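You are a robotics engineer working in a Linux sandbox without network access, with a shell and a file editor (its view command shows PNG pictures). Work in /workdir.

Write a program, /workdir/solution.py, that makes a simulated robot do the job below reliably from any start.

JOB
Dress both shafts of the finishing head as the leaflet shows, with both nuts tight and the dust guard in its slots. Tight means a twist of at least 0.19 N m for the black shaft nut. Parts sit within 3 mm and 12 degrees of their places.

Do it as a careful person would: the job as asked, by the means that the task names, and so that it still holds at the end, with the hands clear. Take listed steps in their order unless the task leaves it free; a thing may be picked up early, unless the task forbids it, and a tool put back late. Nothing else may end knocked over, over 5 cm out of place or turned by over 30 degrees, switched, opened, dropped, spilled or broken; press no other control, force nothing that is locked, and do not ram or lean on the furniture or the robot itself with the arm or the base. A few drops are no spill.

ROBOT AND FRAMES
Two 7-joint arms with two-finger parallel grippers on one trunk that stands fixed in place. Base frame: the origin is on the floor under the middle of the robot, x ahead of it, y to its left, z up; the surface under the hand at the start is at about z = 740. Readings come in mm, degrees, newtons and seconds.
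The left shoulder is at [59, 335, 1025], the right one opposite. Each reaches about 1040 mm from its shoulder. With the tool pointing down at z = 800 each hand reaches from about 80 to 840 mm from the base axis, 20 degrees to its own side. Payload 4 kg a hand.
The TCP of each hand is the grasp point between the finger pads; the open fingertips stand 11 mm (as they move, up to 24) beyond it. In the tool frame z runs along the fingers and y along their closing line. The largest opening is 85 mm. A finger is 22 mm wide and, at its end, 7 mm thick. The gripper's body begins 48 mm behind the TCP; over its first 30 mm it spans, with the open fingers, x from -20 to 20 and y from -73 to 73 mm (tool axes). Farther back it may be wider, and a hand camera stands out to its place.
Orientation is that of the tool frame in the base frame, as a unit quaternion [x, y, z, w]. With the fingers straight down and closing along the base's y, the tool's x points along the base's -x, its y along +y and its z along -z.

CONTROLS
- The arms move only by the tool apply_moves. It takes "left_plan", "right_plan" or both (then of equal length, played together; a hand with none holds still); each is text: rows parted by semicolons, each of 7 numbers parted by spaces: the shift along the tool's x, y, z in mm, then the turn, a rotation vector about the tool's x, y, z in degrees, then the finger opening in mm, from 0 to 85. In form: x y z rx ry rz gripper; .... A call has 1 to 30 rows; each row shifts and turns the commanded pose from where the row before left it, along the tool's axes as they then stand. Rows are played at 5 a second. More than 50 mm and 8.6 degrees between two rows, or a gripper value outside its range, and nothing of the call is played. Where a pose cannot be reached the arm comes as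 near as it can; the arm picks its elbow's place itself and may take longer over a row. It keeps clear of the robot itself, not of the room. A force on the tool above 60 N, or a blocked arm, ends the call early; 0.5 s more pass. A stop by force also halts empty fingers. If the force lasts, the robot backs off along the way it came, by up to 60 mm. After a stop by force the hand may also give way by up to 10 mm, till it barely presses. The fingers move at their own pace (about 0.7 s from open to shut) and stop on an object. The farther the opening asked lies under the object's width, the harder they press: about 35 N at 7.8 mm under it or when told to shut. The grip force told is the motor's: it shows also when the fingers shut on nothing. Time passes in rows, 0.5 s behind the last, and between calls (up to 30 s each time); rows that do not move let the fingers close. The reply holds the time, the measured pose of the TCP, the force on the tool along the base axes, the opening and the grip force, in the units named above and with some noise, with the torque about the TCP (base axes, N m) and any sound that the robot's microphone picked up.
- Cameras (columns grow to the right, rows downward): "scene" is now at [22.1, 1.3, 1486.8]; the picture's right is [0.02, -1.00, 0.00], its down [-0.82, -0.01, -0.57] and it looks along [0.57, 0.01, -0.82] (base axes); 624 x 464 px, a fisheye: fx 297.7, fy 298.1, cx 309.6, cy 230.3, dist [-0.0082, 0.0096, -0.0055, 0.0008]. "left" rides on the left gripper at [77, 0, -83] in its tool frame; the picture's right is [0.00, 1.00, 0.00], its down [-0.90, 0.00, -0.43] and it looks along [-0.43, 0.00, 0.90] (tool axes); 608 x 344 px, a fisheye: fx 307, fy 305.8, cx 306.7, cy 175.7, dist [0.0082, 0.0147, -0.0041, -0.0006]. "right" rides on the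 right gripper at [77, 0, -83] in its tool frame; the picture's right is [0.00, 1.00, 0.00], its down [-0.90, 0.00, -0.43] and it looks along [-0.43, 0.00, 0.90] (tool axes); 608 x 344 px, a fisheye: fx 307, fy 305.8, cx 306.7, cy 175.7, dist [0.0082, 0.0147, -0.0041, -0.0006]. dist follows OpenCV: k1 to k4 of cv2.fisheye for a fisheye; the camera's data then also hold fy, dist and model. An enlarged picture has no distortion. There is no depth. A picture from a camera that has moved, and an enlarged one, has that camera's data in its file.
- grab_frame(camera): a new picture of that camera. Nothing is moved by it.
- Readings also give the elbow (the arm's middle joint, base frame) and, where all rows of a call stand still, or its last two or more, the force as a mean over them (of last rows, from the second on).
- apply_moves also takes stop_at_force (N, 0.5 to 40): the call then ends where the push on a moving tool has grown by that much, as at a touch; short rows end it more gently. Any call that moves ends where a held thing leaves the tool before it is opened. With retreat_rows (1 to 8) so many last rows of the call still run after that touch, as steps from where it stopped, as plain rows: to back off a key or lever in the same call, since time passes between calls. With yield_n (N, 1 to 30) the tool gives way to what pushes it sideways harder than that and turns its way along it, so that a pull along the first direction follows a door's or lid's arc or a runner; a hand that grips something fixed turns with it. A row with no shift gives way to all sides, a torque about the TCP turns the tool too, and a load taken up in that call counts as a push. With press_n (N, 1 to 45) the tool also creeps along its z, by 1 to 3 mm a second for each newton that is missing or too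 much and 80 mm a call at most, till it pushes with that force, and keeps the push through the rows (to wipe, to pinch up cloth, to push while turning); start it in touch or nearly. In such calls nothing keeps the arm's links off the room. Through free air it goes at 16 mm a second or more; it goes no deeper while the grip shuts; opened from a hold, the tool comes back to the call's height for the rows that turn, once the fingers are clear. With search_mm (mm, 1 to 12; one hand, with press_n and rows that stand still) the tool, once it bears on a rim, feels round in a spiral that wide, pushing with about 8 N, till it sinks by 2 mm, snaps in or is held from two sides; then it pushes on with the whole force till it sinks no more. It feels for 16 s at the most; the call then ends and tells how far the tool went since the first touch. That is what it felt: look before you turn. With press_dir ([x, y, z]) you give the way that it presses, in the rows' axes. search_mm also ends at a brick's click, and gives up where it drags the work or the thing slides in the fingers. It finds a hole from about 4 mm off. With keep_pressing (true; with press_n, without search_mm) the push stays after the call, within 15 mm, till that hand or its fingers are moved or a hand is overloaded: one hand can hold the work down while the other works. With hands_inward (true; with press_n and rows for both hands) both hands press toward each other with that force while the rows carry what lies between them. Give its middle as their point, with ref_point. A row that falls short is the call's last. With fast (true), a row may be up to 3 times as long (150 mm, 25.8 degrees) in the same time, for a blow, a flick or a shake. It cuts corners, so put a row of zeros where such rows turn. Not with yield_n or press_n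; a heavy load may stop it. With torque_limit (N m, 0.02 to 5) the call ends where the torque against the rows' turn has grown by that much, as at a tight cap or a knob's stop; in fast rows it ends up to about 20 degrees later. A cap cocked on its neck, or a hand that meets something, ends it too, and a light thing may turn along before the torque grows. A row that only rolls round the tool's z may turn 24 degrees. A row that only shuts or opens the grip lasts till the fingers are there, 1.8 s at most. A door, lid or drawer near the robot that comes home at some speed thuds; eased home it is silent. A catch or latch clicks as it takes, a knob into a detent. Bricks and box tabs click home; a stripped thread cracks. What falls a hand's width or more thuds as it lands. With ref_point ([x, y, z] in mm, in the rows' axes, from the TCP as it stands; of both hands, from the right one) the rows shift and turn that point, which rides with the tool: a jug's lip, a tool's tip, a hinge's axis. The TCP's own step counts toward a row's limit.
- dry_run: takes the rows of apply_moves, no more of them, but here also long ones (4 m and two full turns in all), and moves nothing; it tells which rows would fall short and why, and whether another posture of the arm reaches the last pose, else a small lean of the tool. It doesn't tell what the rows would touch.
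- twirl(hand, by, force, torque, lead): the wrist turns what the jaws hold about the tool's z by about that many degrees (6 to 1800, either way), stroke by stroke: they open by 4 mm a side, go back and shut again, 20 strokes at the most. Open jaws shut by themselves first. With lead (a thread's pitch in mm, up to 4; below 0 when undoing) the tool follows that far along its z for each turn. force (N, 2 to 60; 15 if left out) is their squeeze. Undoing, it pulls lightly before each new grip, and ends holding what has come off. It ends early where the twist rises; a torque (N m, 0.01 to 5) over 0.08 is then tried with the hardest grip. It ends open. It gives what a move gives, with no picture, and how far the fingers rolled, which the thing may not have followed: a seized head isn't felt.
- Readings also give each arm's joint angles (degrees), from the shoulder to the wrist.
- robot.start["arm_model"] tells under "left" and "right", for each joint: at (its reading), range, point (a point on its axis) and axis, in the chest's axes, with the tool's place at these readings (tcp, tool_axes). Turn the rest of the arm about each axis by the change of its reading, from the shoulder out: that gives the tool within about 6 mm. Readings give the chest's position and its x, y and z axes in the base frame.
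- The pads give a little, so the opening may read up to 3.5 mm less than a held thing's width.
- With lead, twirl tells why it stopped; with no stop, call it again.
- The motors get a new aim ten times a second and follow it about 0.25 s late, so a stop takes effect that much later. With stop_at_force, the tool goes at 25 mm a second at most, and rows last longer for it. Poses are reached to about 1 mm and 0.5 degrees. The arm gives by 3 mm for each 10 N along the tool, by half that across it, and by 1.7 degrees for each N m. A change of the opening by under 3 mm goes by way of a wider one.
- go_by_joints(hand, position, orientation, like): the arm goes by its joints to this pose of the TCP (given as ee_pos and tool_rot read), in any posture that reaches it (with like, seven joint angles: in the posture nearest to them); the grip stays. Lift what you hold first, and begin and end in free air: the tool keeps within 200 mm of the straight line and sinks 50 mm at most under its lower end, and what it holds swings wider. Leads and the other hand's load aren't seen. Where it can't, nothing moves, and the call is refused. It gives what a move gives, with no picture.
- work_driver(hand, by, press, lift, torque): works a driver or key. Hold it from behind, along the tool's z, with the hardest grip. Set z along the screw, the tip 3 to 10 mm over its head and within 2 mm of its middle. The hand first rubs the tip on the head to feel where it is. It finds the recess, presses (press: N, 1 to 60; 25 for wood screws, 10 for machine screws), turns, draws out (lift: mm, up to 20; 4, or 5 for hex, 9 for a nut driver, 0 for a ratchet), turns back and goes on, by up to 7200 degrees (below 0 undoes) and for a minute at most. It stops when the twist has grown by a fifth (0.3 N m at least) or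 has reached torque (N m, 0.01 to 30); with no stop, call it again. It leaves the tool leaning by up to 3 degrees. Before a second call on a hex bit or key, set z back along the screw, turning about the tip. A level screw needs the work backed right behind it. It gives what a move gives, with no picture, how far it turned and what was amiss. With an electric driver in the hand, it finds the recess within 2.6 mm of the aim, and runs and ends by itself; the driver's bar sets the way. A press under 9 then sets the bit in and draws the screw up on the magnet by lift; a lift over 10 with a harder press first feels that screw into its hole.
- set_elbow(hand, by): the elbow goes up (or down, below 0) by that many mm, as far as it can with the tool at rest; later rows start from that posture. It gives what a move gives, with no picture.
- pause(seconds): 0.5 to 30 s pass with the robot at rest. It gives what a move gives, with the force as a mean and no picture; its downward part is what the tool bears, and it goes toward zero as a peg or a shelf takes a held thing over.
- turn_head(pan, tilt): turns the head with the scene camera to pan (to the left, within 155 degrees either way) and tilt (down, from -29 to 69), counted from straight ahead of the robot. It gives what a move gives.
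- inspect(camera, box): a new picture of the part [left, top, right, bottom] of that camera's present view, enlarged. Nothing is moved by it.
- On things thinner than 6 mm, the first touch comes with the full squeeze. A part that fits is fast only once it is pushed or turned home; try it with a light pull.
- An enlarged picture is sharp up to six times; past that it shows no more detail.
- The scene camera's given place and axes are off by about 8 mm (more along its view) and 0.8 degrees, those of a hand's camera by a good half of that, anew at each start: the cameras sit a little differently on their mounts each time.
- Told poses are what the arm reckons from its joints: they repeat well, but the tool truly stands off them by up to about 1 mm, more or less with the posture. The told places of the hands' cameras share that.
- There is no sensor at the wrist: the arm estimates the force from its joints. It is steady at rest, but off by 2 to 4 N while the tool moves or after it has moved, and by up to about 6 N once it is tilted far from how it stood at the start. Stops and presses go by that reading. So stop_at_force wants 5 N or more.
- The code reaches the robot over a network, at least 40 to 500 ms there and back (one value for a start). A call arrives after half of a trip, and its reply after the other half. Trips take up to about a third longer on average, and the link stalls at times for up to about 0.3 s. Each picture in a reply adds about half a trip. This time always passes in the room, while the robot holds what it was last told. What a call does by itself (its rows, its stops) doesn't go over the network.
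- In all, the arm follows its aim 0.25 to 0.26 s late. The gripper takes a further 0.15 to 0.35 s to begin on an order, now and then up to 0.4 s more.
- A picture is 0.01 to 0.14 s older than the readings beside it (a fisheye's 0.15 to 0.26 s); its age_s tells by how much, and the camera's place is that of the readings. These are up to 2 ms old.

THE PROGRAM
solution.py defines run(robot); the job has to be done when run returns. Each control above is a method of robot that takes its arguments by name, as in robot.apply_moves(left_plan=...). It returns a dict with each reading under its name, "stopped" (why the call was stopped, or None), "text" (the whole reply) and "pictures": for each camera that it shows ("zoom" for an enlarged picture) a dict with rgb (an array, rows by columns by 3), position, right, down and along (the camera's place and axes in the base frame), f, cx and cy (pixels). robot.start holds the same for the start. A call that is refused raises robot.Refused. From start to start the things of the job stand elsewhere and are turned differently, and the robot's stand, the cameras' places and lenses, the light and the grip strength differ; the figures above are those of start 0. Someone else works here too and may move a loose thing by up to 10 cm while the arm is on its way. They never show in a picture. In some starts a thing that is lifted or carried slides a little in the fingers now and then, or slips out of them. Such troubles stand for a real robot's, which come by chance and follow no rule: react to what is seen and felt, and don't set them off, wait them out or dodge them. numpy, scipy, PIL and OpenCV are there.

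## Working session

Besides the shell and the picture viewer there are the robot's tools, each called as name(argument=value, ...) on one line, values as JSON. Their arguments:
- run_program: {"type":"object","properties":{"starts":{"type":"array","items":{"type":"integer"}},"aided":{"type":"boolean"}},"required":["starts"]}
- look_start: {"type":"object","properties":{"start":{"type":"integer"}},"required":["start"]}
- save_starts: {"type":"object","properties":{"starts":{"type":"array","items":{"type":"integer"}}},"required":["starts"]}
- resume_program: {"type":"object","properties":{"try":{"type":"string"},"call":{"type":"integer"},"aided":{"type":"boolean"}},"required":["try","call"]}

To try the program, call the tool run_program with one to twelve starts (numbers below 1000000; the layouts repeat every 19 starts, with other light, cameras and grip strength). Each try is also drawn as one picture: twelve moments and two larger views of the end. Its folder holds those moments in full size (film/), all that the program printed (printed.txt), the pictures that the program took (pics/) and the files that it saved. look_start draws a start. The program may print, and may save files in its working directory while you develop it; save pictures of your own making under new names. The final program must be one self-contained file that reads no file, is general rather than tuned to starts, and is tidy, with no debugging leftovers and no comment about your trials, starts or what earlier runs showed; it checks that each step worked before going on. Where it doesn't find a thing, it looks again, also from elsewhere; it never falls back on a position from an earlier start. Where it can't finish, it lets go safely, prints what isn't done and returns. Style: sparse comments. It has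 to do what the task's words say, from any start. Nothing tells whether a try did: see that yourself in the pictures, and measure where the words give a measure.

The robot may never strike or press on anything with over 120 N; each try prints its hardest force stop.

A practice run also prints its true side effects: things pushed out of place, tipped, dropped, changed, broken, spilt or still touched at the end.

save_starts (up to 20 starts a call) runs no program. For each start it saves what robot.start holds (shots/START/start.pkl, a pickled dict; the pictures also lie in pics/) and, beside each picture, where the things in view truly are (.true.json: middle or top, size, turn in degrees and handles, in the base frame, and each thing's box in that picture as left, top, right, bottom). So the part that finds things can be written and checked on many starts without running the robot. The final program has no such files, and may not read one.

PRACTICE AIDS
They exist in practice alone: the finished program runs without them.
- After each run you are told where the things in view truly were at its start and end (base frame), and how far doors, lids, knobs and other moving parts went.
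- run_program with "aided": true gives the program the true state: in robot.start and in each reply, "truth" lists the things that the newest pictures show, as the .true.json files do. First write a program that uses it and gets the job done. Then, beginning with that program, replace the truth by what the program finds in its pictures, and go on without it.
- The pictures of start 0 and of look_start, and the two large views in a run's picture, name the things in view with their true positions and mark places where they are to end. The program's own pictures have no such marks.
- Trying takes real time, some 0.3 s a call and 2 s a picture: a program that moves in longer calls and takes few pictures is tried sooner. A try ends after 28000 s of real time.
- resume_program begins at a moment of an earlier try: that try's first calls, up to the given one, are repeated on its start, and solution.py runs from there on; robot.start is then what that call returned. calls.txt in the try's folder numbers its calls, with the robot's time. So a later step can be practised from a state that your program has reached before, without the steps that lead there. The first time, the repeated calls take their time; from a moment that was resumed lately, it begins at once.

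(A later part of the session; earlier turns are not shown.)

```bash
cd /workdir; cat src/c_fit.py src/d_arm.py
```

```text
# ---------------------------------------------------------------- fitting shapes to pictures

FLAT_SLACK = (4, 4, 0.3, 0.1, 0.1, 20)


def told_pose(picture):
    axes = np.column_stack([picture['right'], picture['down'], picture['along']])
    return Pose(picture['position'], Rotation.from_matrix(axes).as_matrix())


class View:
    """A picture with its camera's told pose and that pose's error, mount; hidden lists what is in the way."""

    def __init__(self, picture, told, mount, hidden=()):
        self.picture, self.rgb, self.f = picture, picture['rgb'], picture['f']
        self.told, self.mount = told, mount
        self.tone = cv2.GaussianBlur(np.log(self.rgb.astype(np.float32) + 30), (0, 0), 0.9)
        self.open = np.zeros(self.rgb.shape[:2], np.uint8)
        self.open[3:-3, 3:-3] = 1
        self.maps = {}
        for points in hidden:
            self.paint(self.open, points)

    def paint(self, mask, points):
        """Clear the hull of these points in a mask."""
        pixels = np.clip(self.project(points), -9000, 9000)
        cv2.fillConvexPoly(mask, cv2.convexHull(np.round(pixels).astype(np.int32)), 0)

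    @property
    def camera(self):
        return self.told @ self.mount

    def project(self, points):
        return project(self.picture, self.camera.into(points))

    def shows(self, pixels):
        at = np.clip(np.round(pixels).astype(int), 0, np.array(self.open.shape[::-1]) - 1)
        return self.open[at[..., 1], at[..., 0]] > 0

    def scale(self, point):
        return self.f / self.camera.into(point)[2]

    def sample(self, image, pixels):
        at = pixels.astype(np.float32)
        return cv2.remap(image, at[..., 0], at[..., 1], cv2.INTER_LINEAR, borderMode=cv2.BORDER_REPLICATE)

    def trace(self, outline, pose):
        """The samples of an outline that are in sight: points, pixels, normals, unevenness."""
        edges = outline(pose.into(self.camera.p))
        points = pose.out(edges[:, :3])
        pixels = self.project(points)
        along = unit(self.project(points + 0.01 * edges[:, 3:6] @ pose.axes.T) - pixels)
        keep = self.shows(pixels)
        return points[keep], pixels[keep], np.c_[along[:, 1], -along[:, 0]][keep], edges[keep, 6]

    def nearest_edges(self, pixels, normals, spread):
        """Offset along each normal to the likeliest edge, and that edge's strength (0 to 1)."""
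        steps = np.arange(-np.ceil(2 * spread.max()) - 2, np.ceil(2 * spread.max()) + 2.1, 0.5)
        line = pixels[:, None] + steps[None, :, None] * normals[:, None]
        aside = 1.5 * normals[:, None, ::-1] * [1, -1]
        tone = sum(self.sample(self.tone, line + k * aside) for k in (-1, 0, 1)) / 3
        slope = np.linalg.norm(tone[:, 2:] - tone[:, :-2], axis=2)
        before, here, after = slope[:, :-2], slope[:, 1:-1], slope[:, 2:]
        strength = np.where((here > before) & (here >= after), here ** 2 / (here ** 2 + 0.05 ** 2), 0)
        steps = steps[2:-2]
        best = np.arange(len(pixels)), (strength * np.exp(-0.5 * (steps / spread[:, None]) ** 2)).argmax(1)
        bend = np.minimum(before[best] - 2 * here[best] + after[best], -1e-9)
        return steps[best[1]] + np.clip(0.25 * (before[best] - after[best]) / bend, -0.5, 0.5), strength[best]

    def responses(self, shrink):
        """Edge strength across eight directions in a shrunken picture."""
        if shrink in self.maps:
            return self.maps[shrink]
        small = cv2.resize(self.tone, None, fx=shrink, fy=shrink, interpolation=cv2.INTER_AREA)
        small = cv2.GaussianBlur(small, (0, 0), 0.6)
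        gx, gy = cv2.Sobel(small, -1, 1, 0) / 8, cv2.Sobel(small, -1, 0, 1) / 8
        slopes = [np.linalg.norm(gx * np.cos(a) + gy * np.sin(a), axis=2) for a in np.arange(8) * np.pi / 8]
        maps = [np.maximum(slopes[k] - 1.3 * slopes[k - 4], 0) for k in range(8)]
        self.maps[shrink] = [cv2.GaussianBlur(m / (m + 0.05), (0, 0), 0.8).astype(np.float32) for m in maps]
        return self.maps[shrink]


def project(picture, local):
    x, y, z = np.moveaxis(local, -1, 0)
    if 'dist' not in picture:
        gain = 1 / np.maximum(z, 1e-3)
    else:
        r = np.maximum(np.hypot(x, y), 1e-9)
        t = np.arctan2(r, z)
        gain = t * np.polyval([*picture['dist'][::-1], 1], t * t) / r
    return np.stack([picture['cx'] + picture['f'] * x * gain,
                     picture['cy'] + picture.get('fy', picture['f']) * y * gain], -1)


def match(view, outline, poses, radius, density):
    """Slide each pose's outline up to radius mm across the picture; the best fit first."""
    shrink = 1 / max(1, round(2 * view.scale(poses[0].p) / density) / 2)
    reach = int(radius * view.scale(poses[0].p) * shrink) + 1
    maps = [np.pad(m, reach) for m in view.responses(shrink)]
    found = []
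    for pose in poses:
        points, pixels, normals, _ = view.trace(outline, pose)
        if len(pixels) < 20:
            continue
        bins = np.round(np.arctan2(normals[:, 1], normals[:, 0]) * 8 / np.pi).astype(int) % 8
        total = np.zeros((2 * reach + 1,) * 2, np.float32)
        for (u, v), k in zip(np.round((pixels + 0.5) * shrink - 0.5).astype(int), bins):
            patch = maps[k][v:v + 2 * reach + 1, u:u + 2 * reach + 1]
            if patch.shape == total.shape:
                total += patch
        v, u = np.unravel_index(total.argmax(), total.shape)
        middle, camera = points.mean(0), view.camera
        ray = middle - camera.p + camera.axes[:, :2] @ [u - reach, v - reach] / shrink / view.scale(middle)
        moved = camera.p + ray * (middle[2] - camera.p[2]) / ray[2] - middle
        found.append((total[v, u] / len(pixels), pose.shifted(moved)))
    return [pose for _, pose in sorted(found, key=lambda item: -item[0])]


def refine(views, outline, pose, spreads, slack=(5, 5, 5, 20, 20, 20), mount_slack=None):
    """Pull a pose (and the camera's mount) onto the pictures' edges, searching spreads mm far.

    slack is how far the pose may stray, in mm and degrees along the base axes."""
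    size = 6 if mount_slack is None else 12
    prior = 1 / np.r_[slack, () if mount_slack is None else mount_slack] ** 2
    moved = np.zeros(size)
    for spread in spreads:
        rows, offsets, widths, strengths = [], [], [], []
        for view in views:
            points, pixels, normals, rough = view.trace(outline, pose)
            if len(points) == 0:
                continue
            camera = view.camera
            local, scale = camera.into(points), view.scale(points.mean(0))
            width = np.maximum(np.hypot(spread, rough) * scale, 1.0)
            offset, strength = view.nearest_edges(pixels, normals, width)
            pull = np.c_[normals, -(normals * local[:, :2]).sum(1) / local[:, 2]] * view.f / local[:, 2:]
            world = pull @ camera.axes.T
            rows.append(np.c_[world, np.radians(np.cross(points - pose.p, world)),
                              -pull, -np.radians(np.cross(local, pull))][:, :size])
            offsets.append(offset), widths.append(width), strengths.append(strength)
        if not rows:
            break
        rows, offsets, widths, strengths = map(np.concatenate, (rows, offsets, widths, strengths))
        step = np.zeros(size)
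        for _ in range(4):
            miss = (offsets - rows @ step) / widths
            weight = strengths / widths ** 2 / (1 + 2 * miss ** 2) ** 2
            step = np.linalg.solve((rows.T * weight) @ rows + np.diag(prior),
                                   (rows.T * weight) @ offsets - prior * moved)
        moved += step
        pose = Pose(pose.p + step[:3], rot(step[3:6]) @ pose.axes)
        if mount_slack is not None:
            mount = views[0].mount @ Pose(step[6:9], rot(step[9:]))
            for view in views:
                view.mount = mount
    return pose


def support(view, outline, pose, spread=0.25):
    """The share of an outline that the picture bears out."""
    points, pixels, normals, rough = view.trace(outline, pose)
    if len(points) < 20:
        return 0.0
    width = np.maximum(np.hypot(spread, rough) * view.scale(points.mean(0)), 1.0)
    offset, strength = view.nearest_edges(pixels, normals, width)
    return float(np.mean(strength * np.exp(-0.5 * (offset / width) ** 2)))


def converge(first, last, count):
    return np.geomspace(first, last, count)


def settle(views, kind, pose, slack=(5, 5, 5, 20, 20, 20), square=True):
    """Refine a part's pose, with the turn of its square hole if asked; returns (support, pose)."""
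    pose = refine(views, kind.round_outline, pose, converge(1.5, 0.4, 6), slack)
    outline = kind.outline if square else kind.round_outline
    if square and not kind.bore:
        face = kind.square[40:] if pose.into(views[-1].camera.p)[2] > 0 else kind.square[:40]
        turns = [pose @ Pose(axes=rot([0, 0, a])) for a in range(-45, 45, 2)]
        pose = max(turns, key=lambda turned: support(views[-1], lambda eye: face, turned, 0.35))
    pose = refine(views, outline, pose, converge(0.5, 0.25, 4), slack)
    return np.mean([support(view, outline, pose) for view in views]), pose


def cone(tilts):
    """Directions at these angles from the vertical, about 15 degrees apart."""
    return [rot([0, 0, a]) @ rot([0, tilt, 0]) @ UP for tilt in tilts
            for a in np.linspace(0, 360, max(1, round(22 * np.sin(np.radians(tilt)))), endpoint=False)]


def floor_height(points):
    """The height of what lies under these points, leaving its very edge aside."""
    height = np.full(points.shape[:-1], float(TABLE_Z))
    for low, high in (BOARD, PLATE, HOUSING):
        height[(abs(points - np.add(low, high) / 2) < np.subtract(high, low) / 2 - 3)[..., :2].all(-1)] = high[2]
    return height


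def lay(view, kind, pose):
    """Move a part along its line of sight till it rests on the bench."""
    ray = pose.out(kind.middle) - view.camera.p
    shifts = (np.arange(70, TABLE_Z, -1.0) - pose.out(kind.middle)[2])[:, None] * ray / ray[2]
    points = pose.out(kind.hull) + shifts[:, None]
    return pose.shifted(shifts[((points[..., 2] - floor_height(points)).min(1) < 0.5).argmax()])


def triangulate(views, kind, pose):
    """Move a part along the last view's line of sight to where the first view shows it."""
    other = match(views[0], kind.round_outline, [pose], 8, 1.5)
    if not other:
        return pose
    near, far = views[-1].camera.p, views[0].camera.p
    rays = np.c_[pose.out(kind.middle) - near, far - other[0].out(kind.middle)]
    return pose.shifted((np.linalg.lstsq(rays, far - near, rcond=None)[0][0] - 1) * rays[:, 0])


def locate(views, kind, middle, radius, axes):
    """Find a part within radius of middle, its axis near one of axes; returns (support, pose)."""
    guesses = [Pose(middle, tipping(axis)) @ Pose(-kind.middle) for axis in axes]
    guesses = [lay(views[-1], kind, guess) for guess in guesses]
    poses = [lay(views[-1], kind, pose) for pose in match(views[-1], kind.round_outline, guesses, radius, 1.2)[:5]]
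    if len(views) > 1 and len(axes) > 1:
        poses += [triangulate(views, kind, pose) for pose in poses[:3]]
    slack = (4, 4, 3, 20, 20, 20) if len(axes) > 1 else FLAT_SLACK
    fits = [settle(views, kind, pose, slack, square=False) for pose in poses]
    fit, pose = max(fits, key=lambda fit: fit[0], default=(0.0, None))
    return fit, lay(views[0], kind, pose) if pose and len(views) == 1 else pose


# ---------------------------------------------------------------- the robot

class Trouble(Exception):
    """A step did not work out."""


class Link:
    """The robot and its newest readings."""

    def __init__(self, robot):
        self.robot, self.readings = robot, dict(robot.start)

    def __call__(self, control, **arguments):
        try:
            reply = getattr(self.robot, control)(**arguments)
        except self.robot.Refused as refusal:
            raise Trouble(f'{control} was refused: {refusal}') from refusal
        if 'left_ee_pos' in reply:
            self.readings = reply
        return reply


class Chain:
    """An arm's kinematics in the base frame; it takes the least joint motion, as the robot does."""

    def __init__(self, start, side):
        model = start['arm_model'][side]
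        chest = Pose(start['chest position'], np.array(start['chest axes']).T)
        self.zero, self.limits = np.array(model['at']), np.array(model['range'])
        self.points, self.axes = chest.out(model['point']), unit(np.array(model['axis']) @ chest.axes.T)
        self.tool = chest @ Pose(model['tcp'], Rotation.from_matrix(np.array(model['tool_axes']).T).as_matrix())
        self.shoulder = self.points[1]

    def forward(self, joints):
        turn, shift, points, axes = np.eye(3), np.zeros(3), [], []
        for point, axis, angle in zip(self.points, self.axes, joints - self.zero):
            points.append(turn @ point + shift), axes.append(turn @ axis)
            turn = turn @ rot(axis * angle)
            shift = points[-1] - turn @ point
        return Pose(shift, turn) @ self.tool, np.array(points), np.array(axes)

    def step(self, joints, target):
        for _ in range(8):
            tool, points, axes = self.forward(joints)
            error = np.r_[(target.p - tool.p) / 1000, cv2.Rodrigues(target.axes @ tool.axes.T)[0][:, 0]]
            if abs(error).max() < 1e-3:
                return joints
            jacobian = np.vstack([np.cross(axes, tool.p - points).T / 1000, axes.T])
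            change = np.degrees(jacobian.T @ np.linalg.solve(jacobian @ jacobian.T + 1e-5 * np.eye(6), error))
            joints = joints + change * min(1, 15 / abs(change).max())
        return None

    def slack(self, joints):
        """Degrees left to the nearest joint end, to a straight elbow or to an elbow swung far aside."""
        ends = np.minimum(joints - self.limits[:, 0], self.limits[:, 1] - joints).min()
        return min(ends, joints[3] - 14, 70 - abs(joints[2]))

    def follow(self, joints, poses):
        """The joints after passing through poses, or None where the arm cannot."""
        floor = min(4, self.slack(joints) - 1)
        for pose in poses:
            joints = self.step(joints, pose)
            if joints is None or self.slack(joints) < floor:
                return None
        return joints


def between(start, waypoints, shift, turn):
    """Poses along straight legs, at most shift mm and turn degrees apart."""
    poses = []
    for end in waypoints:
        far, wide = start.gap(end)
        count = int(np.ceil(max(far / shift, wide / turn, 1e-6)))
        poses += [start.toward(end, (k + 1) / count) for k in range(count)]
        start = end
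    return poses


def plan_text(start, poses, opening):
    rows = []
    for pose in poses:
        step = start.inv() @ pose
        rows.append(' '.join(f'{value:.3f}' for value in (*step.p, *rotvec(step.axes), opening)))
        start = pose
    return ';'.join(rows)


class Eye:
    """A camera; frame is where it finds the finishing head in the base frame."""

    def __init__(self, link, name):
        self.link, self.name = link, name
        self.frame, self.mount = Pose(), Pose()
        self.wide = link.robot.start['pictures'][name]

    def view(self, picture):
        return View(picture, self.frame.inv() @ told_pose(picture), self.mount)

    def camera(self):
        return self.frame.inv() @ told_pose(self.wide) @ self.mount

    def glance(self):
        self.wide = self.link('grab_frame', camera=self.name)['pictures'][self.name]
        return self.view(self.wide)

    def look(self, points):
        """An enlarged picture that holds these points."""
        pixels = project(self.wide, self.camera().into(points))
        size = np.array(self.wide['rgb'].shape[1::-1])
        low = np.clip(pixels.min(0), 0, size - 40)
        high = np.clip(pixels.max(0), low + 40, size)
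        reply = self.link('inspect', camera=self.name, box=[int(v) for v in (*low, *high)])
        return self.view(reply['pictures']['zoom'])

    def look_at(self, point, radius):
        return self.look(point + radius * np.vstack([self.camera().axes.T[:2], -self.camera().axes.T[:2]]))


WRIST = np.array([0, 0, -310])
READING_NOISE = np.diag([0.4, 0.4, 0.4, 0.15, 0.15, 0.15]) ** 2


class Arm(Eye):
    """An arm with its hand camera. Its poses are in the finishing head's frame."""

    def __init__(self, link, side):
        super().__init__(link, side)
        self.sign, self.chain = SIDES[side], Chain(link.robot.start, side)
        self.lens = self.measured.inv() @ told_pose(self.wide)
        self.opening, self.parked = 85.0, False
        self.load = None
        self.anchor()

    def reading(self, name):
        return self.link.readings[f'{self.name}_{name}']

    @property
    def measured(self):
        return Pose(self.reading('ee_pos'), Rotation.from_quat(self.reading('tool_rot')).as_matrix())

    @property
    def pose(self):
        return self.frame.inv() @ self.measured

    @property
    def aim(self):
        return self.frame.inv() @ self.commanded

    @property
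    def joints(self):
        return np.array(self.reading('joint angles'))

    @property
    def shoulder(self):
        return self.frame.into(self.chain.shoulder)

    def view(self, picture):
        tool = self.frame.inv() @ Pose(self.measured.p, told_pose(picture).axes @ self.lens.axes.T)
        fingers = [tool.out(finger_corners(self.reading('width'), sign)) for sign in (1, -1)]
        return View(picture, tool @ self.lens, self.mount, fingers)

    def camera(self):
        return self.pose @ self.lens @ self.mount

    def strain(self, pose):
        """How awkward a tool pose is for this arm; infinite where it is out of reach."""
        wrist = pose.out(WRIST) - self.shoulder
        span, out = np.linalg.norm(wrist), np.hypot(*wrist[:2])
        if not 275 < span < 725 or out < 150 or pose.z[2] > 0.05:
            return np.inf
        twist = wrap(bearing(pose.axes[:, 1]) + 90 - bearing(wrist))
        across = max(0, -self.sign * bearing(wrist) - 35)
        return max(0, span - 660) / 40 + max(0, 340 - out) / 70 + (twist / 100) ** 2 + across / 25

    def shape(self):
        """The hand and its load as rows of point and radius."""
        return np.vstack([hand_points(self.opening), *([self.load.points()] if self.load else [])])

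    def follow(self, joints, start, waypoints):
        return self.chain.follow(joints, [self.frame @ pose for pose in between(start, waypoints, 60, 12)])

    def anchor(self):
        self.commanded, self.doubt = self.measured, READING_NOISE

    def rest(self):
        """Let the arm settle in free air and weigh its reading against the reckoned command."""
        self.link('pause', seconds=0.5)
        old, seen = self.commanded, self.measured
        far, wide = old.gap(seen)
        if far > 4 or wide > 1.5:
            return self.anchor()
        gain = self.doubt @ np.linalg.inv(self.doubt + READING_NOISE)
        step = gain @ np.r_[seen.p - old.p, rotvec(seen.axes @ old.axes.T)]
        self.commanded = Pose(old.p + step[:3], rot(step[3:]) @ old.axes)
        self.doubt = self.doubt - gain @ self.doubt + 0.1 * READING_NOISE

    def advance(self, commanded):
        lever = np.eye(6)
        lever[:3, 3:] = np.radians(np.cross(np.eye(3), commanded.p - self.commanded.p)).T
        self.commanded, self.doubt = commanded, lever @ self.doubt @ lever.T

    def play(self, poses, **options):
        """Play rows through these poses; the reply of the last call."""
        poses, self.parked = [self.frame @ pose for pose in poses], False
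        for rows in (poses[k:k + 30] for k in range(0, len(poses), 30)):
            plan = plan_text(self.commanded, rows, self.opening)
            reply = self.link('apply_moves', **{f'{self.name}_plan': plan}, **options)
            if "on the row's line" in (reply['stopped'] or ''):
                line = between(self.commanded, rows, 0.3, 1)
                self.advance(min(line, key=lambda pose: np.linalg.norm(pose.p - self.measured.p)))
            elif reply['stopped'] or 'out of reach' in reply['text'] or {'press_n', 'yield_n'} & set(options):
                self.anchor()
            else:
                self.advance(rows[-1])
            if reply['stopped']:
                break
        return reply

    def glide(self, *waypoints, speed=1.0):
        """Move along straight legs, easing in and out of each."""
        start, poses = self.aim, []
        for end in waypoints:
            far, wide = start.gap(end)
            length = max(far / 48, wide / 8.3) / speed
            count = int(np.ceil(length)) + (2 if length > 1 else 1 if length > 0.1 else 0) or 1
            pace = np.minimum(np.minimum(np.arange(count) + 0.5, count - np.arange(count) - 0.5) / 2, 1)
            poses += [start.toward(end, share) for share in np.cumsum(pace) / pace.sum()]
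            start = end
        return self.play(poses)

    def feel(self, target, force):
        """Go slowly to target; whether something stopped the hand on the way."""
        return bool(self.play(between(self.aim, [target], 5, 3), stop_at_force=force)['stopped'])

    def wiggle(self, force, width):
        """Press down and feel round for the way in."""
        down = (-UP @ self.aim.axes).round(4).tolist()
        return self.play([self.aim] * 2, press_n=force, press_dir=down, search_mm=width)

    def raise_elbow(self):
        if abs(self.joints[2]) > 25:
            self.link('set_elbow', hand=self.name, by=150)

    def grip(self, opening):
        self.opening = float(np.clip(opening, 0, 85))
        return self.play([self.aim])

    def holds(self, width):
        return abs(self.reading('width') + 1 - width) < 5 and self.reading('grip_force') > 5

    def unwind(self, pose):
        """Go by the joints to a pose high in free air, into a posture with the elbow up."""
        pose = self.frame @ pose
        swing = self.chain.axes[0, 2] * bearing(pose.out(WRIST) - self.chain.shoulder)
        self.link('go_by_joints', hand=self.name, position=pose.p.tolist(), like=[swing, 10, 0, 110, 0, 30, 0],
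                  orientation=Rotation.from_matrix(pose.axes).as_quat().tolist())
        self.anchor()
```

```bash
cd /workdir; cat src/e_bench.py
```

```text
# ---------------------------------------------------------------- what is on the bench

# Colours beside the board's wood: log red/green, log blue/green, their tolerance, range of log brightness.
PALETTE = {
    'wood': (0, 0, 0.06, -0.7, 0.25), 'table': (-0.26, 0.22, 0.035, -0.4, 0.2), 'teal': (-0.62, 0.32, 0.1, -0.8, 0),
    'steel': (-0.16, 0.26, 0.035, -0.1, 0.7), 'dark': (-0.14, 0.27, 0.05, -1.3, -0.5),
    'cream': (-0.11, 0.14, 0.035, 0, 0.5), 'orange': (0.36, -0.38, 0.1, -0.5, 0.15),
    'red': (0.7, 0.1, 0.12, -1.2, -0.5), 'blue': (-0.62, 0.7, 0.11, -0.8, -0.2),
    'brass': (0.06, -0.56, 0.08, -0.6, 0.35), 'green': (-0.68, -0.18, 0.11, -0.6, 0.05),
}
# How a part may lie (flat, leaning, on edge, upside down), with its handicap on a ledge and on the level.
ATTITUDES = [([UP], 0.03, 0), (cone([14, 28, 42, 56]), 0, 0.2), (cone([75, 90]), 0.05, 0.1),
             (cone([180, 165, 150]), 0.2, 0.2)]


def shades(view):
    """Log red/green, log blue/green and log brightness of each pixel."""
    level = np.log(cv2.GaussianBlur(view.rgb.astype(np.float32), (0, 0), 1) + 12)
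    return np.dstack([level[..., 0] - level[..., 1], level[..., 2] - level[..., 1], level[..., 1]])


def wood_shade(view, shade):
    pixels = view.project(grid(np.arange(-150, 135, 5), np.arange(-350, 350, 5), [0]))
    seen = view.sample(shade, pixels[None])[0][view.shows(pixels)]
    wood = seen[(abs(seen[:, 0] - 0.15) < 0.13) & (abs(seen[:, 1] + 0.25) < 0.14)]
    return np.median(wood, 0) if len(wood) > 60 else np.array([0.15, -0.25, 4.95])


def colour_misfits(view):
    """For each colour of the palette, how far off it each pixel is; strong colours may be stronger still."""
    shade = shades(view)
    red, blue, light = np.moveaxis(shade - wood_shade(view, shade), -1, 0)
    misfits = {}
    for name, (r, b, width, low, high) in PALETTE.items():
        strength = np.hypot(r, b)
        gain = np.clip((red * r + blue * b) / strength ** 2, 1, 1.7) if strength > 0.5 else 1
        misfits[name] = (np.hypot(red - gain * r, blue - gain * b) / (gain * width)) ** 2
        misfits[name] += ((light - np.clip(light, low, high)) / 0.12) ** 2
    return misfits


def colour_mask(view, kind):
    """Where a picture could be showing this kind of part."""
    return colour_misfits(view)[kind.colour] < 25


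def colour_share(view, mask, kind, pose):
    """How much of a part's outer face shows its colour."""
    top = pose.into(view.camera.p)[2] > kind.height / 2
    radius = (kind.radius + kind.bore) / 2 if kind.bore else kind.radius - 6
    pixels = view.project(pose.out(circle(radius, top * (kind.grip_floor or kind.height), 30)[:, :3]))
    return view.sample(mask.astype(np.float32), pixels[None])[0].mean()


def on_ledge(kind, pose):
    return np.ptp(floor_height(pose.out(kind.middle) + circle(kind.radius + 6, 0, 24)[:, :3])) > 0


def grounded(kind, pose):
    """A part's pose, raised if the fit has it sunk into the bench."""
    points = pose.out(kind.hull)
    gap = (points[:, 2] - floor_height(points)).min()
    return pose.shifted(-gap * UP) if -3 < gap < 1.5 else pose


def identify(views, mask, kind, middle, radius, enough):
    """The best (credit, pose) for a part near middle; mask holds its colour in the last view."""
    best = 0.0, None
    for axes, *handicaps in ATTITUDES[:3 if kind.reversible else 4]:
        fit, pose = locate(views, kind, middle, radius, axes)
        if pose is None or colour_share(views[-1], mask, kind, pose) < 0.4:
            continue
        credit = fit - handicaps[not on_ledge(kind, pose)]
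        best = max(best, (credit, pose), key=lambda item: item[0])
        if best[0] > enough and (len(axes) > 1 or not on_ledge(kind, best[1])):
            break
    return best


@dataclass(eq=False)
class Part:
    kind: Kind
    pose: Pose
    credit: float = 0.0             # how well it was last seen
    failed: list = field(default_factory=list)      # grips that came to nothing

    @property
    def middle(self):
        return self.pose.out(self.kind.middle)


class Bench:
    """Where things are, in the finishing head's frame."""

    def __init__(self):
        self.parts = []
        self.stacks = {side: [] for side in SIDES}
        self.guard = None
        self.leaflet = None

    def seat(self, side):
        return COLLAR_Z + sum(part.kind.height for part in self.stacks[side])

    def fitted(self):
        return [part for stack in self.stacks.values() for part in stack]

    def loose(self, kind):
        return [part for part in self.parts if part.kind is kind]

    def wanted(self, kind):
        return KIT.count(kind) - sum(part.kind is kind for part in self.fitted())

    def blinds(self):
        """Hulls of what hides or mimics the parts."""
        hulls = [corners(TRAY), self.leaflet.out(corners(LEAFLET_STAND)), self.guard.out(corners(GUARD))]
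        for side, sign in SIDES.items():
            hulls.append(circle(21, COLLAR_Z, 12, y=sign * SHAFT_Y)[:, :3])
            hulls.append(grid([-7, 7], sign * SHAFT_Y + np.array([-7, 7]), [COLLAR_Z, SQUARE_TOP[side] + STUD]))
        return hulls + [part.pose.out(1.04 * part.kind.hull) for part in self.fitted()]

    def survey(self, view):
        """Note the loose parts that a picture shows, and return them."""
        misfits, free, seen = colour_misfits(view), view.open.copy(), []
        least = np.minimum(np.min(list(misfits.values()), axis=0), 9)
        beyond = np.ones_like(free)
        view.paint(beyond, corners(((TABLE[0][0], -700, TABLE_Z), (400, TABLE[1][1], 20))))
        free[beyond > 0] = 0
        for hull in self.blinds():
            view.paint(free, hull)
        for part in self.parts:
            pixels = view.project(part.pose.out(part.kind.hull))
            if view.shows(pixels).all() and view.sample(free, pixels[None]).all():
                part.credit *= 0.3
        xs, ys = np.arange(-230, 340, 2.0), np.arange(-600, 420, 2.0)
        plane = grid(xs, ys, [5])
        pixels = view.project(plane).reshape(len(ys), len(xs), 2)
        inside = view.shows(pixels)
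        for kind in sorted(set(KIT), key=lambda kind: (-kind.radius, kind.name)):
            mask = misfits[kind.colour] <= least
            size = int(kind.radius) // 2 * 2 + 1
            disc = cv2.getStructuringElement(cv2.MORPH_ELLIPSE, (size, size)).astype(np.float32)
            flat = view.sample((mask & (free > 0)).astype(np.float32), pixels) * inside
            fill = cv2.filter2D(flat, -1, disc / disc.sum(), borderType=cv2.BORDER_CONSTANT)
            for _ in range(self.wanted(kind) and self.wanted(kind) + 5):
                if fill.max() < 0.3:
                    break
                middle = plane[fill.argmax()]
                fill[np.linalg.norm(plane - middle, axis=1).reshape(fill.shape) < 1.6 * kind.radius] = 0
                if view.shows(view.project(middle + circle(0.8 * kind.radius, 0, 12)[:, :3])).mean() < 0.8:
                    continue
                credit, pose = identify([view], misfits[kind.colour] < least + 4, kind, middle,
                                        0.4 * kind.radius + 4, 0.58)
                if credit > 0.4:
                    view.paint(free, pose.out(1.06 * kind.hull))
                    seen.append(self.note(kind, pose, credit))
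        for kind in set(KIT):
            for surplus in sorted(self.loose(kind), key=lambda part: -part.credit)[self.wanted(kind):]:
                self.parts.remove(surplus)
        return [part for part in seen if part in self.parts]

    def note(self, kind, pose, credit):
        near = [part for part in self.loose(kind) if np.linalg.norm(part.middle - pose.out(kind.middle)) < 28]
        part = near[0] if near else Part(kind, pose)
        if credit >= part.credit:
            part.pose, part.credit = pose, credit
        if not near:
            self.parts.append(part)
        return part

    def obstacles(self, skip):
        """Each obstacle's bounding corners and distance function, with a margin for what is unsure."""
        boxes = [(Pose(), TABLE, 0), (Pose(), (np.add(BOARD[0], -1.5), np.add(BOARD[1], (1.5, 1.5, 0))), 0),
                 (Pose(), PLATE, 2), (Pose(), HOUSING, 2), (Pose(), TRAY, 3),
                 (Pose(), ((-60, -1200, -14), (600, TRAY[0][1], 160)), 0),
                 (Pose(), ((SLOT_X - 7, -SLOT_Y - 12, 0), (SLOT_X + 7, SLOT_Y + 12, SLOT_Z)), 1),
                 (self.leaflet, LEAFLET_STAND, 8)]
        boxes += [(Pose([0, sign * SHAFT_Y, 0]), ((-6, -6, 0), (6, 6, SQUARE_TOP[side] + STUD)), 2)
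                  for side, sign in SIDES.items()]
        if skip is not GUARD:
            boxes.append((self.guard, GUARD, 2))
        found = [(pose.out(corners(box)), lambda points, pose=pose, box=box, margin=margin:
                  box_distance(pose.into(points), *box) - margin) for pose, box, margin in boxes]
        found += [(part.pose.out(part.kind.hull), lambda points, part=part, margin=2 * (part in self.parts):
                   part.kind.distance(part.pose.into(points)) - margin)
                  for part in self.parts + self.fitted() if part is not skip]
        return found

    def clearance(self, poses, points, skip=None, cap=12):
        """For each tool pose, the room left round these points (rows of x, y, z, radius), cap at most."""
        placed = np.array([pose.out(points[:, :3]) for pose in poses])
        room = np.full(placed.shape[:2], float(cap))
        radii = np.broadcast_to(points[:, 3], room.shape)
        reach = (radii + cap + 8)[..., None]
        low, high = placed - reach, placed + reach
        lowest, highest = low.min((0, 1)), high.max((0, 1))
        for hull, distance in self.obstacles(skip):
            if (highest > hull.min(0)).all() and (lowest < hull.max(0)).all():
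                near = ((high > hull.min(0)) & (low < hull.max(0))).all(-1)
                room[near] = np.minimum(room[near], distance(placed[near]) - radii[near])
        return room.min(1)


def find_head(view):
    """The middle of the largest teal patch at bench height, in the base frame."""
    xs, ys = np.arange(250, 950, 4.0), np.arange(-600, 600, 4.0)
    plane = grid(xs, ys, [BENCH_Z + 20])
    red, blue, _ = np.moveaxis(view.sample(shades(view), view.project(plane).reshape(len(ys), len(xs), 2)), -1, 0)
    teal = (red < -0.28) & (abs(blue - 0.08) < 0.17)
    fill = cv2.blur(teal.astype(np.float32), (29, 61)) - cv2.blur(teal.astype(np.float32), (59, 91))
    return plane[fill.argmax()] - [8, 0, 20] if fill.max() > 0.25 else None


def find_leaflet(view):
    lean = rot([0, LEAFLET_LEAN, 0])
    guesses = [Pose([230, 90, TABLE_Z], rot([0, 0, turn]) @ lean) for turn in range(-21, 22, 3)]
    poses = [refine([view], leaflet_outline, pose, converge(8, 1, 10), (30, 30, 1, 0.3, 0.3, 5))
             for pose in match(view, leaflet_outline, guesses, 160, 0.2)[:4]]
    best = max(poses, key=lambda pose: support(view, leaflet_outline, pose), default=None)
    return best if best and support(view, leaflet_outline, best) > 0.5 else None


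def fit_head(views, seed):
    """The head's pose and the number of views that bear it out; the views get their camera's true mount."""
    for view in views:
        view.mount = Pose()
    guesses = match(seed, head_outline, [spin(turn) for turn in (-2, 0, 2)], 40, 1.0)
    if not guesses:
        return None, 0
    spreads = (6, 6, 5, 5, 4, 4, 3, 3, 2, 2, 1.5, 1, 0.7, 0.5, 0.4, 0.3)
    head = refine(views, head_outline, guesses[0], spreads, (20, 20, 10, 0.01, 0.01, 5), (8, 8, 8, 0.6, 0.6, 0.6))
    return head, sum(support(view, head_outline, head) > 0.6 for view in views)


def find_guard(views, guess):
    guesses = [guess @ Pose(axes=rot([0, lean, 0])) for lean in (0, -4, 4)]
    poses = [refine(views, guard_outline, pose, converge(3, 0.3, 10), (1, 10, 0.5, 0.5, 5, 1))
             for pose in [guess, *match(views[-1], guard_outline, guesses, 30, 1.0)[:1]]]
    fit, pose = max(((support(views[-1], guard_outline, pose), pose) for pose in poses), key=lambda item: item[0])
    return pose if fit > 0.45 else None


def find_held(view, kind, expected):
    """(support, pose) of a part in the fingers; where it is not as expected, it may have slid or turned."""
    guesses = match(view, kind.round_outline, [expected], 8, 2.0)
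    fit, pose = settle([view], kind, guesses[0], (4, 4, 1.5, 2, 2, 20)) if guesses else (0, None)
    if fit > 0.6:
        return fit, pose
    middle = expected @ Pose(kind.middle)
    guesses = [middle.shifted(-sunk * UP) @ Pose(axes=tipping(axis)) @ Pose(-kind.middle)
               for axis in cone([0, 12, 24, 36]) for sunk in (0, 6)]
    fits = [settle([view], kind, guess) for guess in match(view, kind.round_outline, guesses, 14, 1.5)[:4]]
    return max([(fit + 0.08, pose), *fits], key=lambda item: item[0])


def find_on_shaft(view, kind, seat, top):
    """(support, pose) of the part of this kind that sits on a shaft between seat and top."""
    mask = colour_mask(view, kind)
    guesses = [seat.shifted(z * UP) for z in np.arange(0, top - seat.p[2], 1.5)]
    guesses.sort(key=lambda pose: -support(view, kind.round_outline, pose, 1.0))
    fits = [settle([view], kind, pose, (0.4, 0.4, 2, 2, 2, 1), square=False) for pose in [seat, *guesses[:3]]]
    return max((fit for fit in fits if colour_share(view, mask, kind, fit[1]) > 0.4),
               key=lambda item: item[0], default=(0.0, None))
```

```bash
cd /workdir; cat src/f_plan.py
```

```text
# ---------------------------------------------------------------- planning

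TRAVEL_Z = 260
HOVER = 22
HEADINGS = range(0, 360, 10)
LEANS = {40: 0, 55: 0.3, 20: 0.8, 70: 0.8, 0: 1.2, 90: 2}       # with what each costs
SPARE = 10                          # how much wider than a part the fingers open
FLIP = rot([180, 0, 0])


@dataclass
class Load:
    kind: Kind
    held: Pose                      # the part in the tool's frame

    def points(self):
        return np.c_[self.held.out(self.kind.hull), np.zeros(len(self.kind.hull))]


@dataclass
class Plan:
    cost: float
    arm: Arm
    part: Part
    load: Load
    approach: list                  # tool poses from well above down to the grip
    goal: Pose                      # where the part is let go
    relay: bool                     # only set down, for a better grip


def grip_pose(kind, lean):
    """The tool in the frame of an upright part; a leaning hand lets the shaft pass beside its palm."""
    axes = attitude(0, lean)
    ahead = -PAD_HALF * max(0, 1 - lean / 30) + 8 * max(0, lean - 60) / 30
    low = max(kind.grip_floor + 1, kind.height - 22)
    return Pose([ahead, 0, low] - axes @ [-PAD_HALF, 0, finger_tip(2 * kind.grip_radius)], axes)


def shaft(side, z):
    return Pose([0, SIDES[side] * SHAFT_Y, z])


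def tip(side):
    return SQUARE_TOP[side] + STUD


def lifted(pose, z):
    return pose.shifted(UP * max(0, z - pose.p[2]))


def cheapest_first(candidates, extra):
    """Yield (cost, item) in order of a first cost plus what extra(item) adds, working out few of those."""
    known = []
    for bound, item in sorted((c for c in candidates if c[0] < np.inf), key=lambda c: c[0]) + [(np.inf, None)]:
        known.sort(key=lambda c: -c[0])
        while known and known[-1][0] <= bound:
            yield known.pop()
        if item is not None and (cost := bound + extra(item)) < np.inf:
            known.append((cost, item))


class Planner:
    def __init__(self, bench):
        self.bench = bench

    def route(self, arm, joints, start, end, shape, skip=None):
        """Waypoints to end that are in reach and clear of everything, with the joints there; or None."""
        def exits(pose):
            high = lifted(pose, TRAVEL_Z)
            inward = unit((arm.shoulder - pose.p) * [1, 1, 0])
            inward *= np.sign(np.linalg.norm(high.out(WRIST) - arm.shoulder) - 500)
            return [[], [pose.shifted(60 * UP)], [high], [pose.shifted(40 * UP), high.shifted(80 * inward + 20 * UP)]]

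        def clear(a, b):
            key = tuple(np.r_[a.p, a.z, b.p, b.z].round(2))
            if key not in checked:
                room = self.bench.clearance([a, *between(a, [b], 20, 6)], shape, skip, 16)
                upright = np.hypot(*(a.p - b.p)[:2]) < 1 and a.gap(b)[1] < 1
                checked[key] = room.min() >= (min(room[0], room[-1], 3) - 0.5 if upright else 14)
            return checked[key]

        checked = {}
        out = bearing(unit((start.p - arm.shoulder) * [1, 1, 0]) + unit((end.p - arm.shoulder) * [1, 1, 0]))
        ready = Pose(arm.shoulder * [1, 1, 0] + spin(out).out([520, 0, TRAVEL_Z + 30]), attitude(out, 30))
        options = [[start, *first, *middle, *last[::-1], end]
                   for first in exits(start) for last in exits(end) for middle in ([], [ready])]
        options.sort(key=lambda ways: sum(a.gap(b)[0] + 2 * a.gap(b)[1] + 40 for a, b in zip(ways, ways[1:])))
        for ways in options:
            if all(arm.strain(way) < np.inf for way in ways[1:-1]) and all(map(clear, ways, ways[1:])):
                there = arm.follow(joints, start, ways[1:])
                if there is not None:
                    return ways[1:], there
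        return None

    def sights(self, arm, target, radius, distance, slants, taken=(), skip=None):
        """Tool poses from which the camera sees target at a slant in this range, unlike the views taken."""
        lens, candidates = arm.lens @ arm.mount, []
        heading = bearing(arm.aim.axes[:, 1]) + 90
        for turn, lean, pitch, farther in grid(range(-180, 180, 20), range(0, 76, 15), [-8, 0, 12], [0, 60]):
            axes = attitude(heading + turn, lean)
            pose = Pose(target - axes @ lens.out(rot([pitch, 0, 0]) @ [0, 0, distance + farther]), axes)
            ray = pose.out(lens.p) - target
            if all(angle_between(ray, view.camera.p - target) > 22 for view in taken):
                slant = angle_between(ray, UP)
                cost = abs(slant - np.clip(slant, *slants)) / 4 + abs(pitch) / 30 + farther / 40
                candidates.append((cost + arm.strain(pose) + arm.aim.gap(pose)[1] / 90, pose))

        def crowding(pose):
            if self.bench.clearance([pose], arm.shape(), cap=16)[0] < 15:
                return np.inf
            shares = np.linspace(0, 1, 12)[:, None]
            ray = np.c_[target + shares * (pose.out(lens.p) - target), radius * (1 - shares)]
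            ray = ray[ray[:, 2] - ray[:, 3] > target[2]]
            return max(0, -self.bench.clearance([Pose()], ray, skip, cap=1)[0]) / 3

        return (pose for _, pose in cheapest_first(candidates, crowding))

    def approach(self, pick):
        """From well above down to a grip, with the part staying midway between the fingers."""
        y = pick.axes[:, 1]
        back = unit(UP - y * y[2])
        return [pick.shifted(30 * back + 35 * UP), pick.shifted(30 * back), pick]

    def picks(self, arm, part, lean):
        """Each grip on a part at this lean: (first cost, (heading, load, approach))."""
        kind, found = part.kind, []
        faces = [part.pose] + [part.pose @ Pose(kind.height * UP, FLIP)] * kind.reversible
        for face in faces:
            for heading in HEADINGS:
                grip = spin(heading) @ grip_pose(kind, lean)
                pick = face @ grip
                if face.z[2] < -0.4 or abs(pick.axes[2, 1]) > 0.6 or pick.axes[2, 0] < -0.6:
                    continue
                approach = self.approach(pick)
                cost = max(arm.strain(pick), arm.strain(approach[0])) + 3 * abs(pick.axes[2, 1])
                cost += sum(2 * max(0, 1 - pick.gap(failed)[1] / 45) for failed in part.failed)
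                found.append((cost + LEANS[lean], (heading, Load(kind, grip.inv()), approach)))
        return found

    def crowding(self, part, approach):
        width = 2 * part.kind.grip_radius
        poses = [approach[-1], *between(approach[-1], approach[-2::-1], 11, 9)]
        room = self.bench.clearance(poses, hand_points(min(85, width + SPARE)), part, 8)
        shut = self.bench.clearance(poses[:1], finger_points(width), part, 8)[0]
        return np.inf if min(room.min(), shut) < 0.2 else (8 - room[1:].min()) / 3

    def depth(self, load, side, turn):
        """How low the hand can take a part on a shaft."""
        levels = np.r_[np.arange(tip(side) + HOVER, self.bench.seat(side) + 4, -9), self.bench.seat(side) + 1.5]
        poses = [shaft(side, z) @ spin(turn) @ load.held.inv() for z in levels]
        room = self.bench.clearance(poses, hand_points(min(85, 2 * load.kind.grip_radius + SPARE)), cap=3)
        return levels[max(0, np.argmax(np.r_[room, 0] < 1) - 1)]

    def on_shaft(self, arm, load, side, turns):
        """Poses to let a part go at on a shaft: (cost, pose), the best first."""
        seat, depths = self.bench.seat(side), {}
        if load.kind is NUT:
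            seat = tip(side)

        def drop(turn):
            depths[turn] = seat if load.kind is NUT else self.depth(load, side, turn)
            return (depths[turn] - seat) / 20 if depths[turn] < min(seat + 60, SQUARE_TOP[side] + STUD + 1) else np.inf

        candidates = [(max(arm.strain(shaft(side, z) @ spin(turn) @ load.held.inv())
                           for z in (seat, tip(side) + HOVER)), turn) for turn in turns]
        return ((cost, shaft(side, depths[turn]) @ spin(turn)) for cost, turn in cheapest_first(candidates, drop))

    def on_board(self, arm, load, side, skip=None):
        """Poses to set a part down at, on a free patch of the board near its shaft."""
        kind = load.kind
        spots = grid(range(-120, 101, 20), range(-300, 301, 20), [0])
        spots = spots[(abs(spots[:, :2] - [-10, 0]) < np.array([135, 345]) - kind.radius).all(1)]
        ring = np.c_[circle(kind.radius - 3, 24, 12)[:, :3], np.zeros(12)]
        ring = np.vstack([ring, ring - [0, 0, 18, 0]])
        room = self.bench.clearance([Pose(spot) for spot in spots], ring[:12], skip, 24)
        room[self.bench.clearance([Pose(spot) for spot in spots], ring[12:], skip, 6) < 5.9] = 0
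        costs = (24 - room) / 4 + np.linalg.norm(spots - shaft(side, 0).p, axis=1) / 150
        poses = [(costs[k], Pose(spots[k] + UP) @ spin(turn))
                 for k in np.argsort(costs)[:25] if room[k] > 8 for turn in range(0, 360, 30)]
        candidates = [(cost + arm.strain(pose @ load.held.inv()), pose) for cost, pose in poses]

        def crowding(pose):
            poses = [pose.shifted(z * UP) @ load.held.inv() for z in (0, 8, 20, 40)]
            room = self.bench.clearance(poses, hand_points(min(85, 2 * kind.grip_radius + SPARE)), skip, 8)
            return np.inf if room.min() < 0.2 else (8 - room[1:].min()) / 3

        return cheapest_first(candidates, crowding)

    def plans(self, arms, parts, side, relay):
        """Ways to take one of these parts to a shaft, or to the board, the best first."""
        goals = {}

        def goal(arm, part, lean, heading, load):
            """The best end for a grip, shared between grips that differ by the part's symmetry."""
            period = 10 if part.kind.bore or relay else 90
            key = arm, lean, heading % period
            if key not in goals:
                plain = Load(part.kind, (spin(heading % period) @ grip_pose(part.kind, lean)).inv())
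                ends = (self.on_board(arm, plain, side, part) if relay else
                        self.on_shaft(arm, plain, side, range(0, 360, period)))
                cost, pose = next(ends, (np.inf, Pose()))
                goals[key] = cost, pose @ plain.held.inv()
            return goals[key][0], goals[key][1] @ load.held

        def extra(item):
            arm, part, lean, heading, load, approach = item
            cost = goal(arm, part, lean, heading, load)[0]
            return cost + self.crowding(part, approach) if cost < np.inf else cost

        leans = [0] if parts[0].kind is NUT and not relay else LEANS
        candidates = [(cost + len(part.failed) + (part.credit < 0.3), (arm, part, lean, *pick))
                      for arm in arms for part in parts for lean in leans for cost, pick in self.picks(arm, part, lean)]
        for cost, (arm, part, lean, heading, load, approach) in cheapest_first(candidates, extra):
            yield Plan(cost, arm, part, load, approach, goal(arm, part, lean, heading, load)[1], relay)

    def workable(self, plan, side):
        """Whether the arm gets through a whole plan from where it is."""
        arm, above = plan.arm, plan.approach[0]
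        hand = hand_points(min(85, 2 * plan.part.kind.grip_radius + SPARE))
        there = self.route(arm, arm.joints, arm.aim, above, hand)
        if there is None or arm.follow(there[1], above, plan.approach[1:]) is None:
            return False
        end = plan.goal @ plan.load.held.inv()
        hover = end.shifted(UP * (50 if plan.relay else tip(side) + HOVER - plan.goal.p[2]))
        there = self.route(arm, there[1], above, hover, np.vstack([hand, plan.load.points()]), plan.part)
        return there is not None and arm.follow(there[1], hover, [end]) is not None

    def plan(self, arms, parts, side):
        """The best workable plan; by way of the board where no grip serves at both ends."""
        for relay in (False, True):
            for _, plan in zip(range(25), self.plans(arms, parts, side, relay)):
                if self.workable(plan, side):
                    return plan
        return None

    def drag(self, arms, part, side):
        """Pull a part that cannot be gripped into the open, with a corner of the shut fingers in its hole.

        Returns the arm, its pose in the hole and the pull; or None."""
        kind, start = part.kind, part.pose
        top = max(start.p, start.out(kind.height * UP), key=lambda point: point[2])
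        pulls = [spin(turn).out([length, 0, 0]) for length in (50, 80) for turn in range(0, 360, 30)]
        floor = floor_height(start.out(kind.hull)).min()
        ring = np.c_[circle(kind.radius - 4, 0, 12)[:, :3], np.zeros(12)]

        def worth(pull):
            path = [Pose([*(part.middle + share * pull)[:2], max(floor + 6, part.middle[2])]) for share in (0.4, 0.7, 1)]
            if self.bench.clearance(path, ring, part, 3).min() < 0:
                return np.inf
            end = path[-1].p
            if end[0] < TABLE[0][0] + 40 or end[1] > TABLE[1][1] - 40:
                return np.inf
            part.pose = Pose([*end[:2], floor_height(end[None])[0]])
            plan = next(self.plans(arms, [part], side, True), None)
            part.pose = start
            return plan.cost + np.linalg.norm(pull) / 50 if plan else np.inf

        hand, candidates = hand_points(0), []
        for cost, pull in sorted(((worth(pull), pull) for pull in pulls), key=lambda item: item[0])[:4]:
            for heading, lean, roll in grid(range(0, 360, 20), [25, 40, 55], [0, -30, 30, -60, 60]):
                axes = attitude(heading, lean) @ rot([0, 0, roll])
                ends = grid([-PAD_HALF, PAD_HALF], [-7.5, 7.5], [finger_tip(0)]) @ axes.T
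                pose = Pose(top - 3 * UP - ends[ends[:, 2] < ends[:, 2].min() + 1].mean(0), axes)
                candidates += [(cost + max(arm.strain(pose.shifted(60 * UP)), arm.strain(pose)) + abs(roll) / 60,
                                (arm, pose, pull)) for arm in arms]

        def crowding(item):
            _, pose, pull = item
            poses = between(pose.shifted(60 * UP), [pose, pose.shifted(pull), pose.shifted(pull + 60 * UP)], 15, 9)
            room = self.bench.clearance(poses, hand, part, 8).min()
            return (8 - room) / 3 if room > 1 else np.inf

        for _, (_, (arm, pose, pull)) in zip(range(20), cheapest_first(candidates, crowding)):
            there = self.route(arm, arm.joints, arm.aim, pose.shifted(60 * UP), hand)
            if there and arm.follow(there[1], pose.shifted(60 * UP), [pose, pose.shifted(pull)]) is not None:
                return arm, pose, pull
        return None
```

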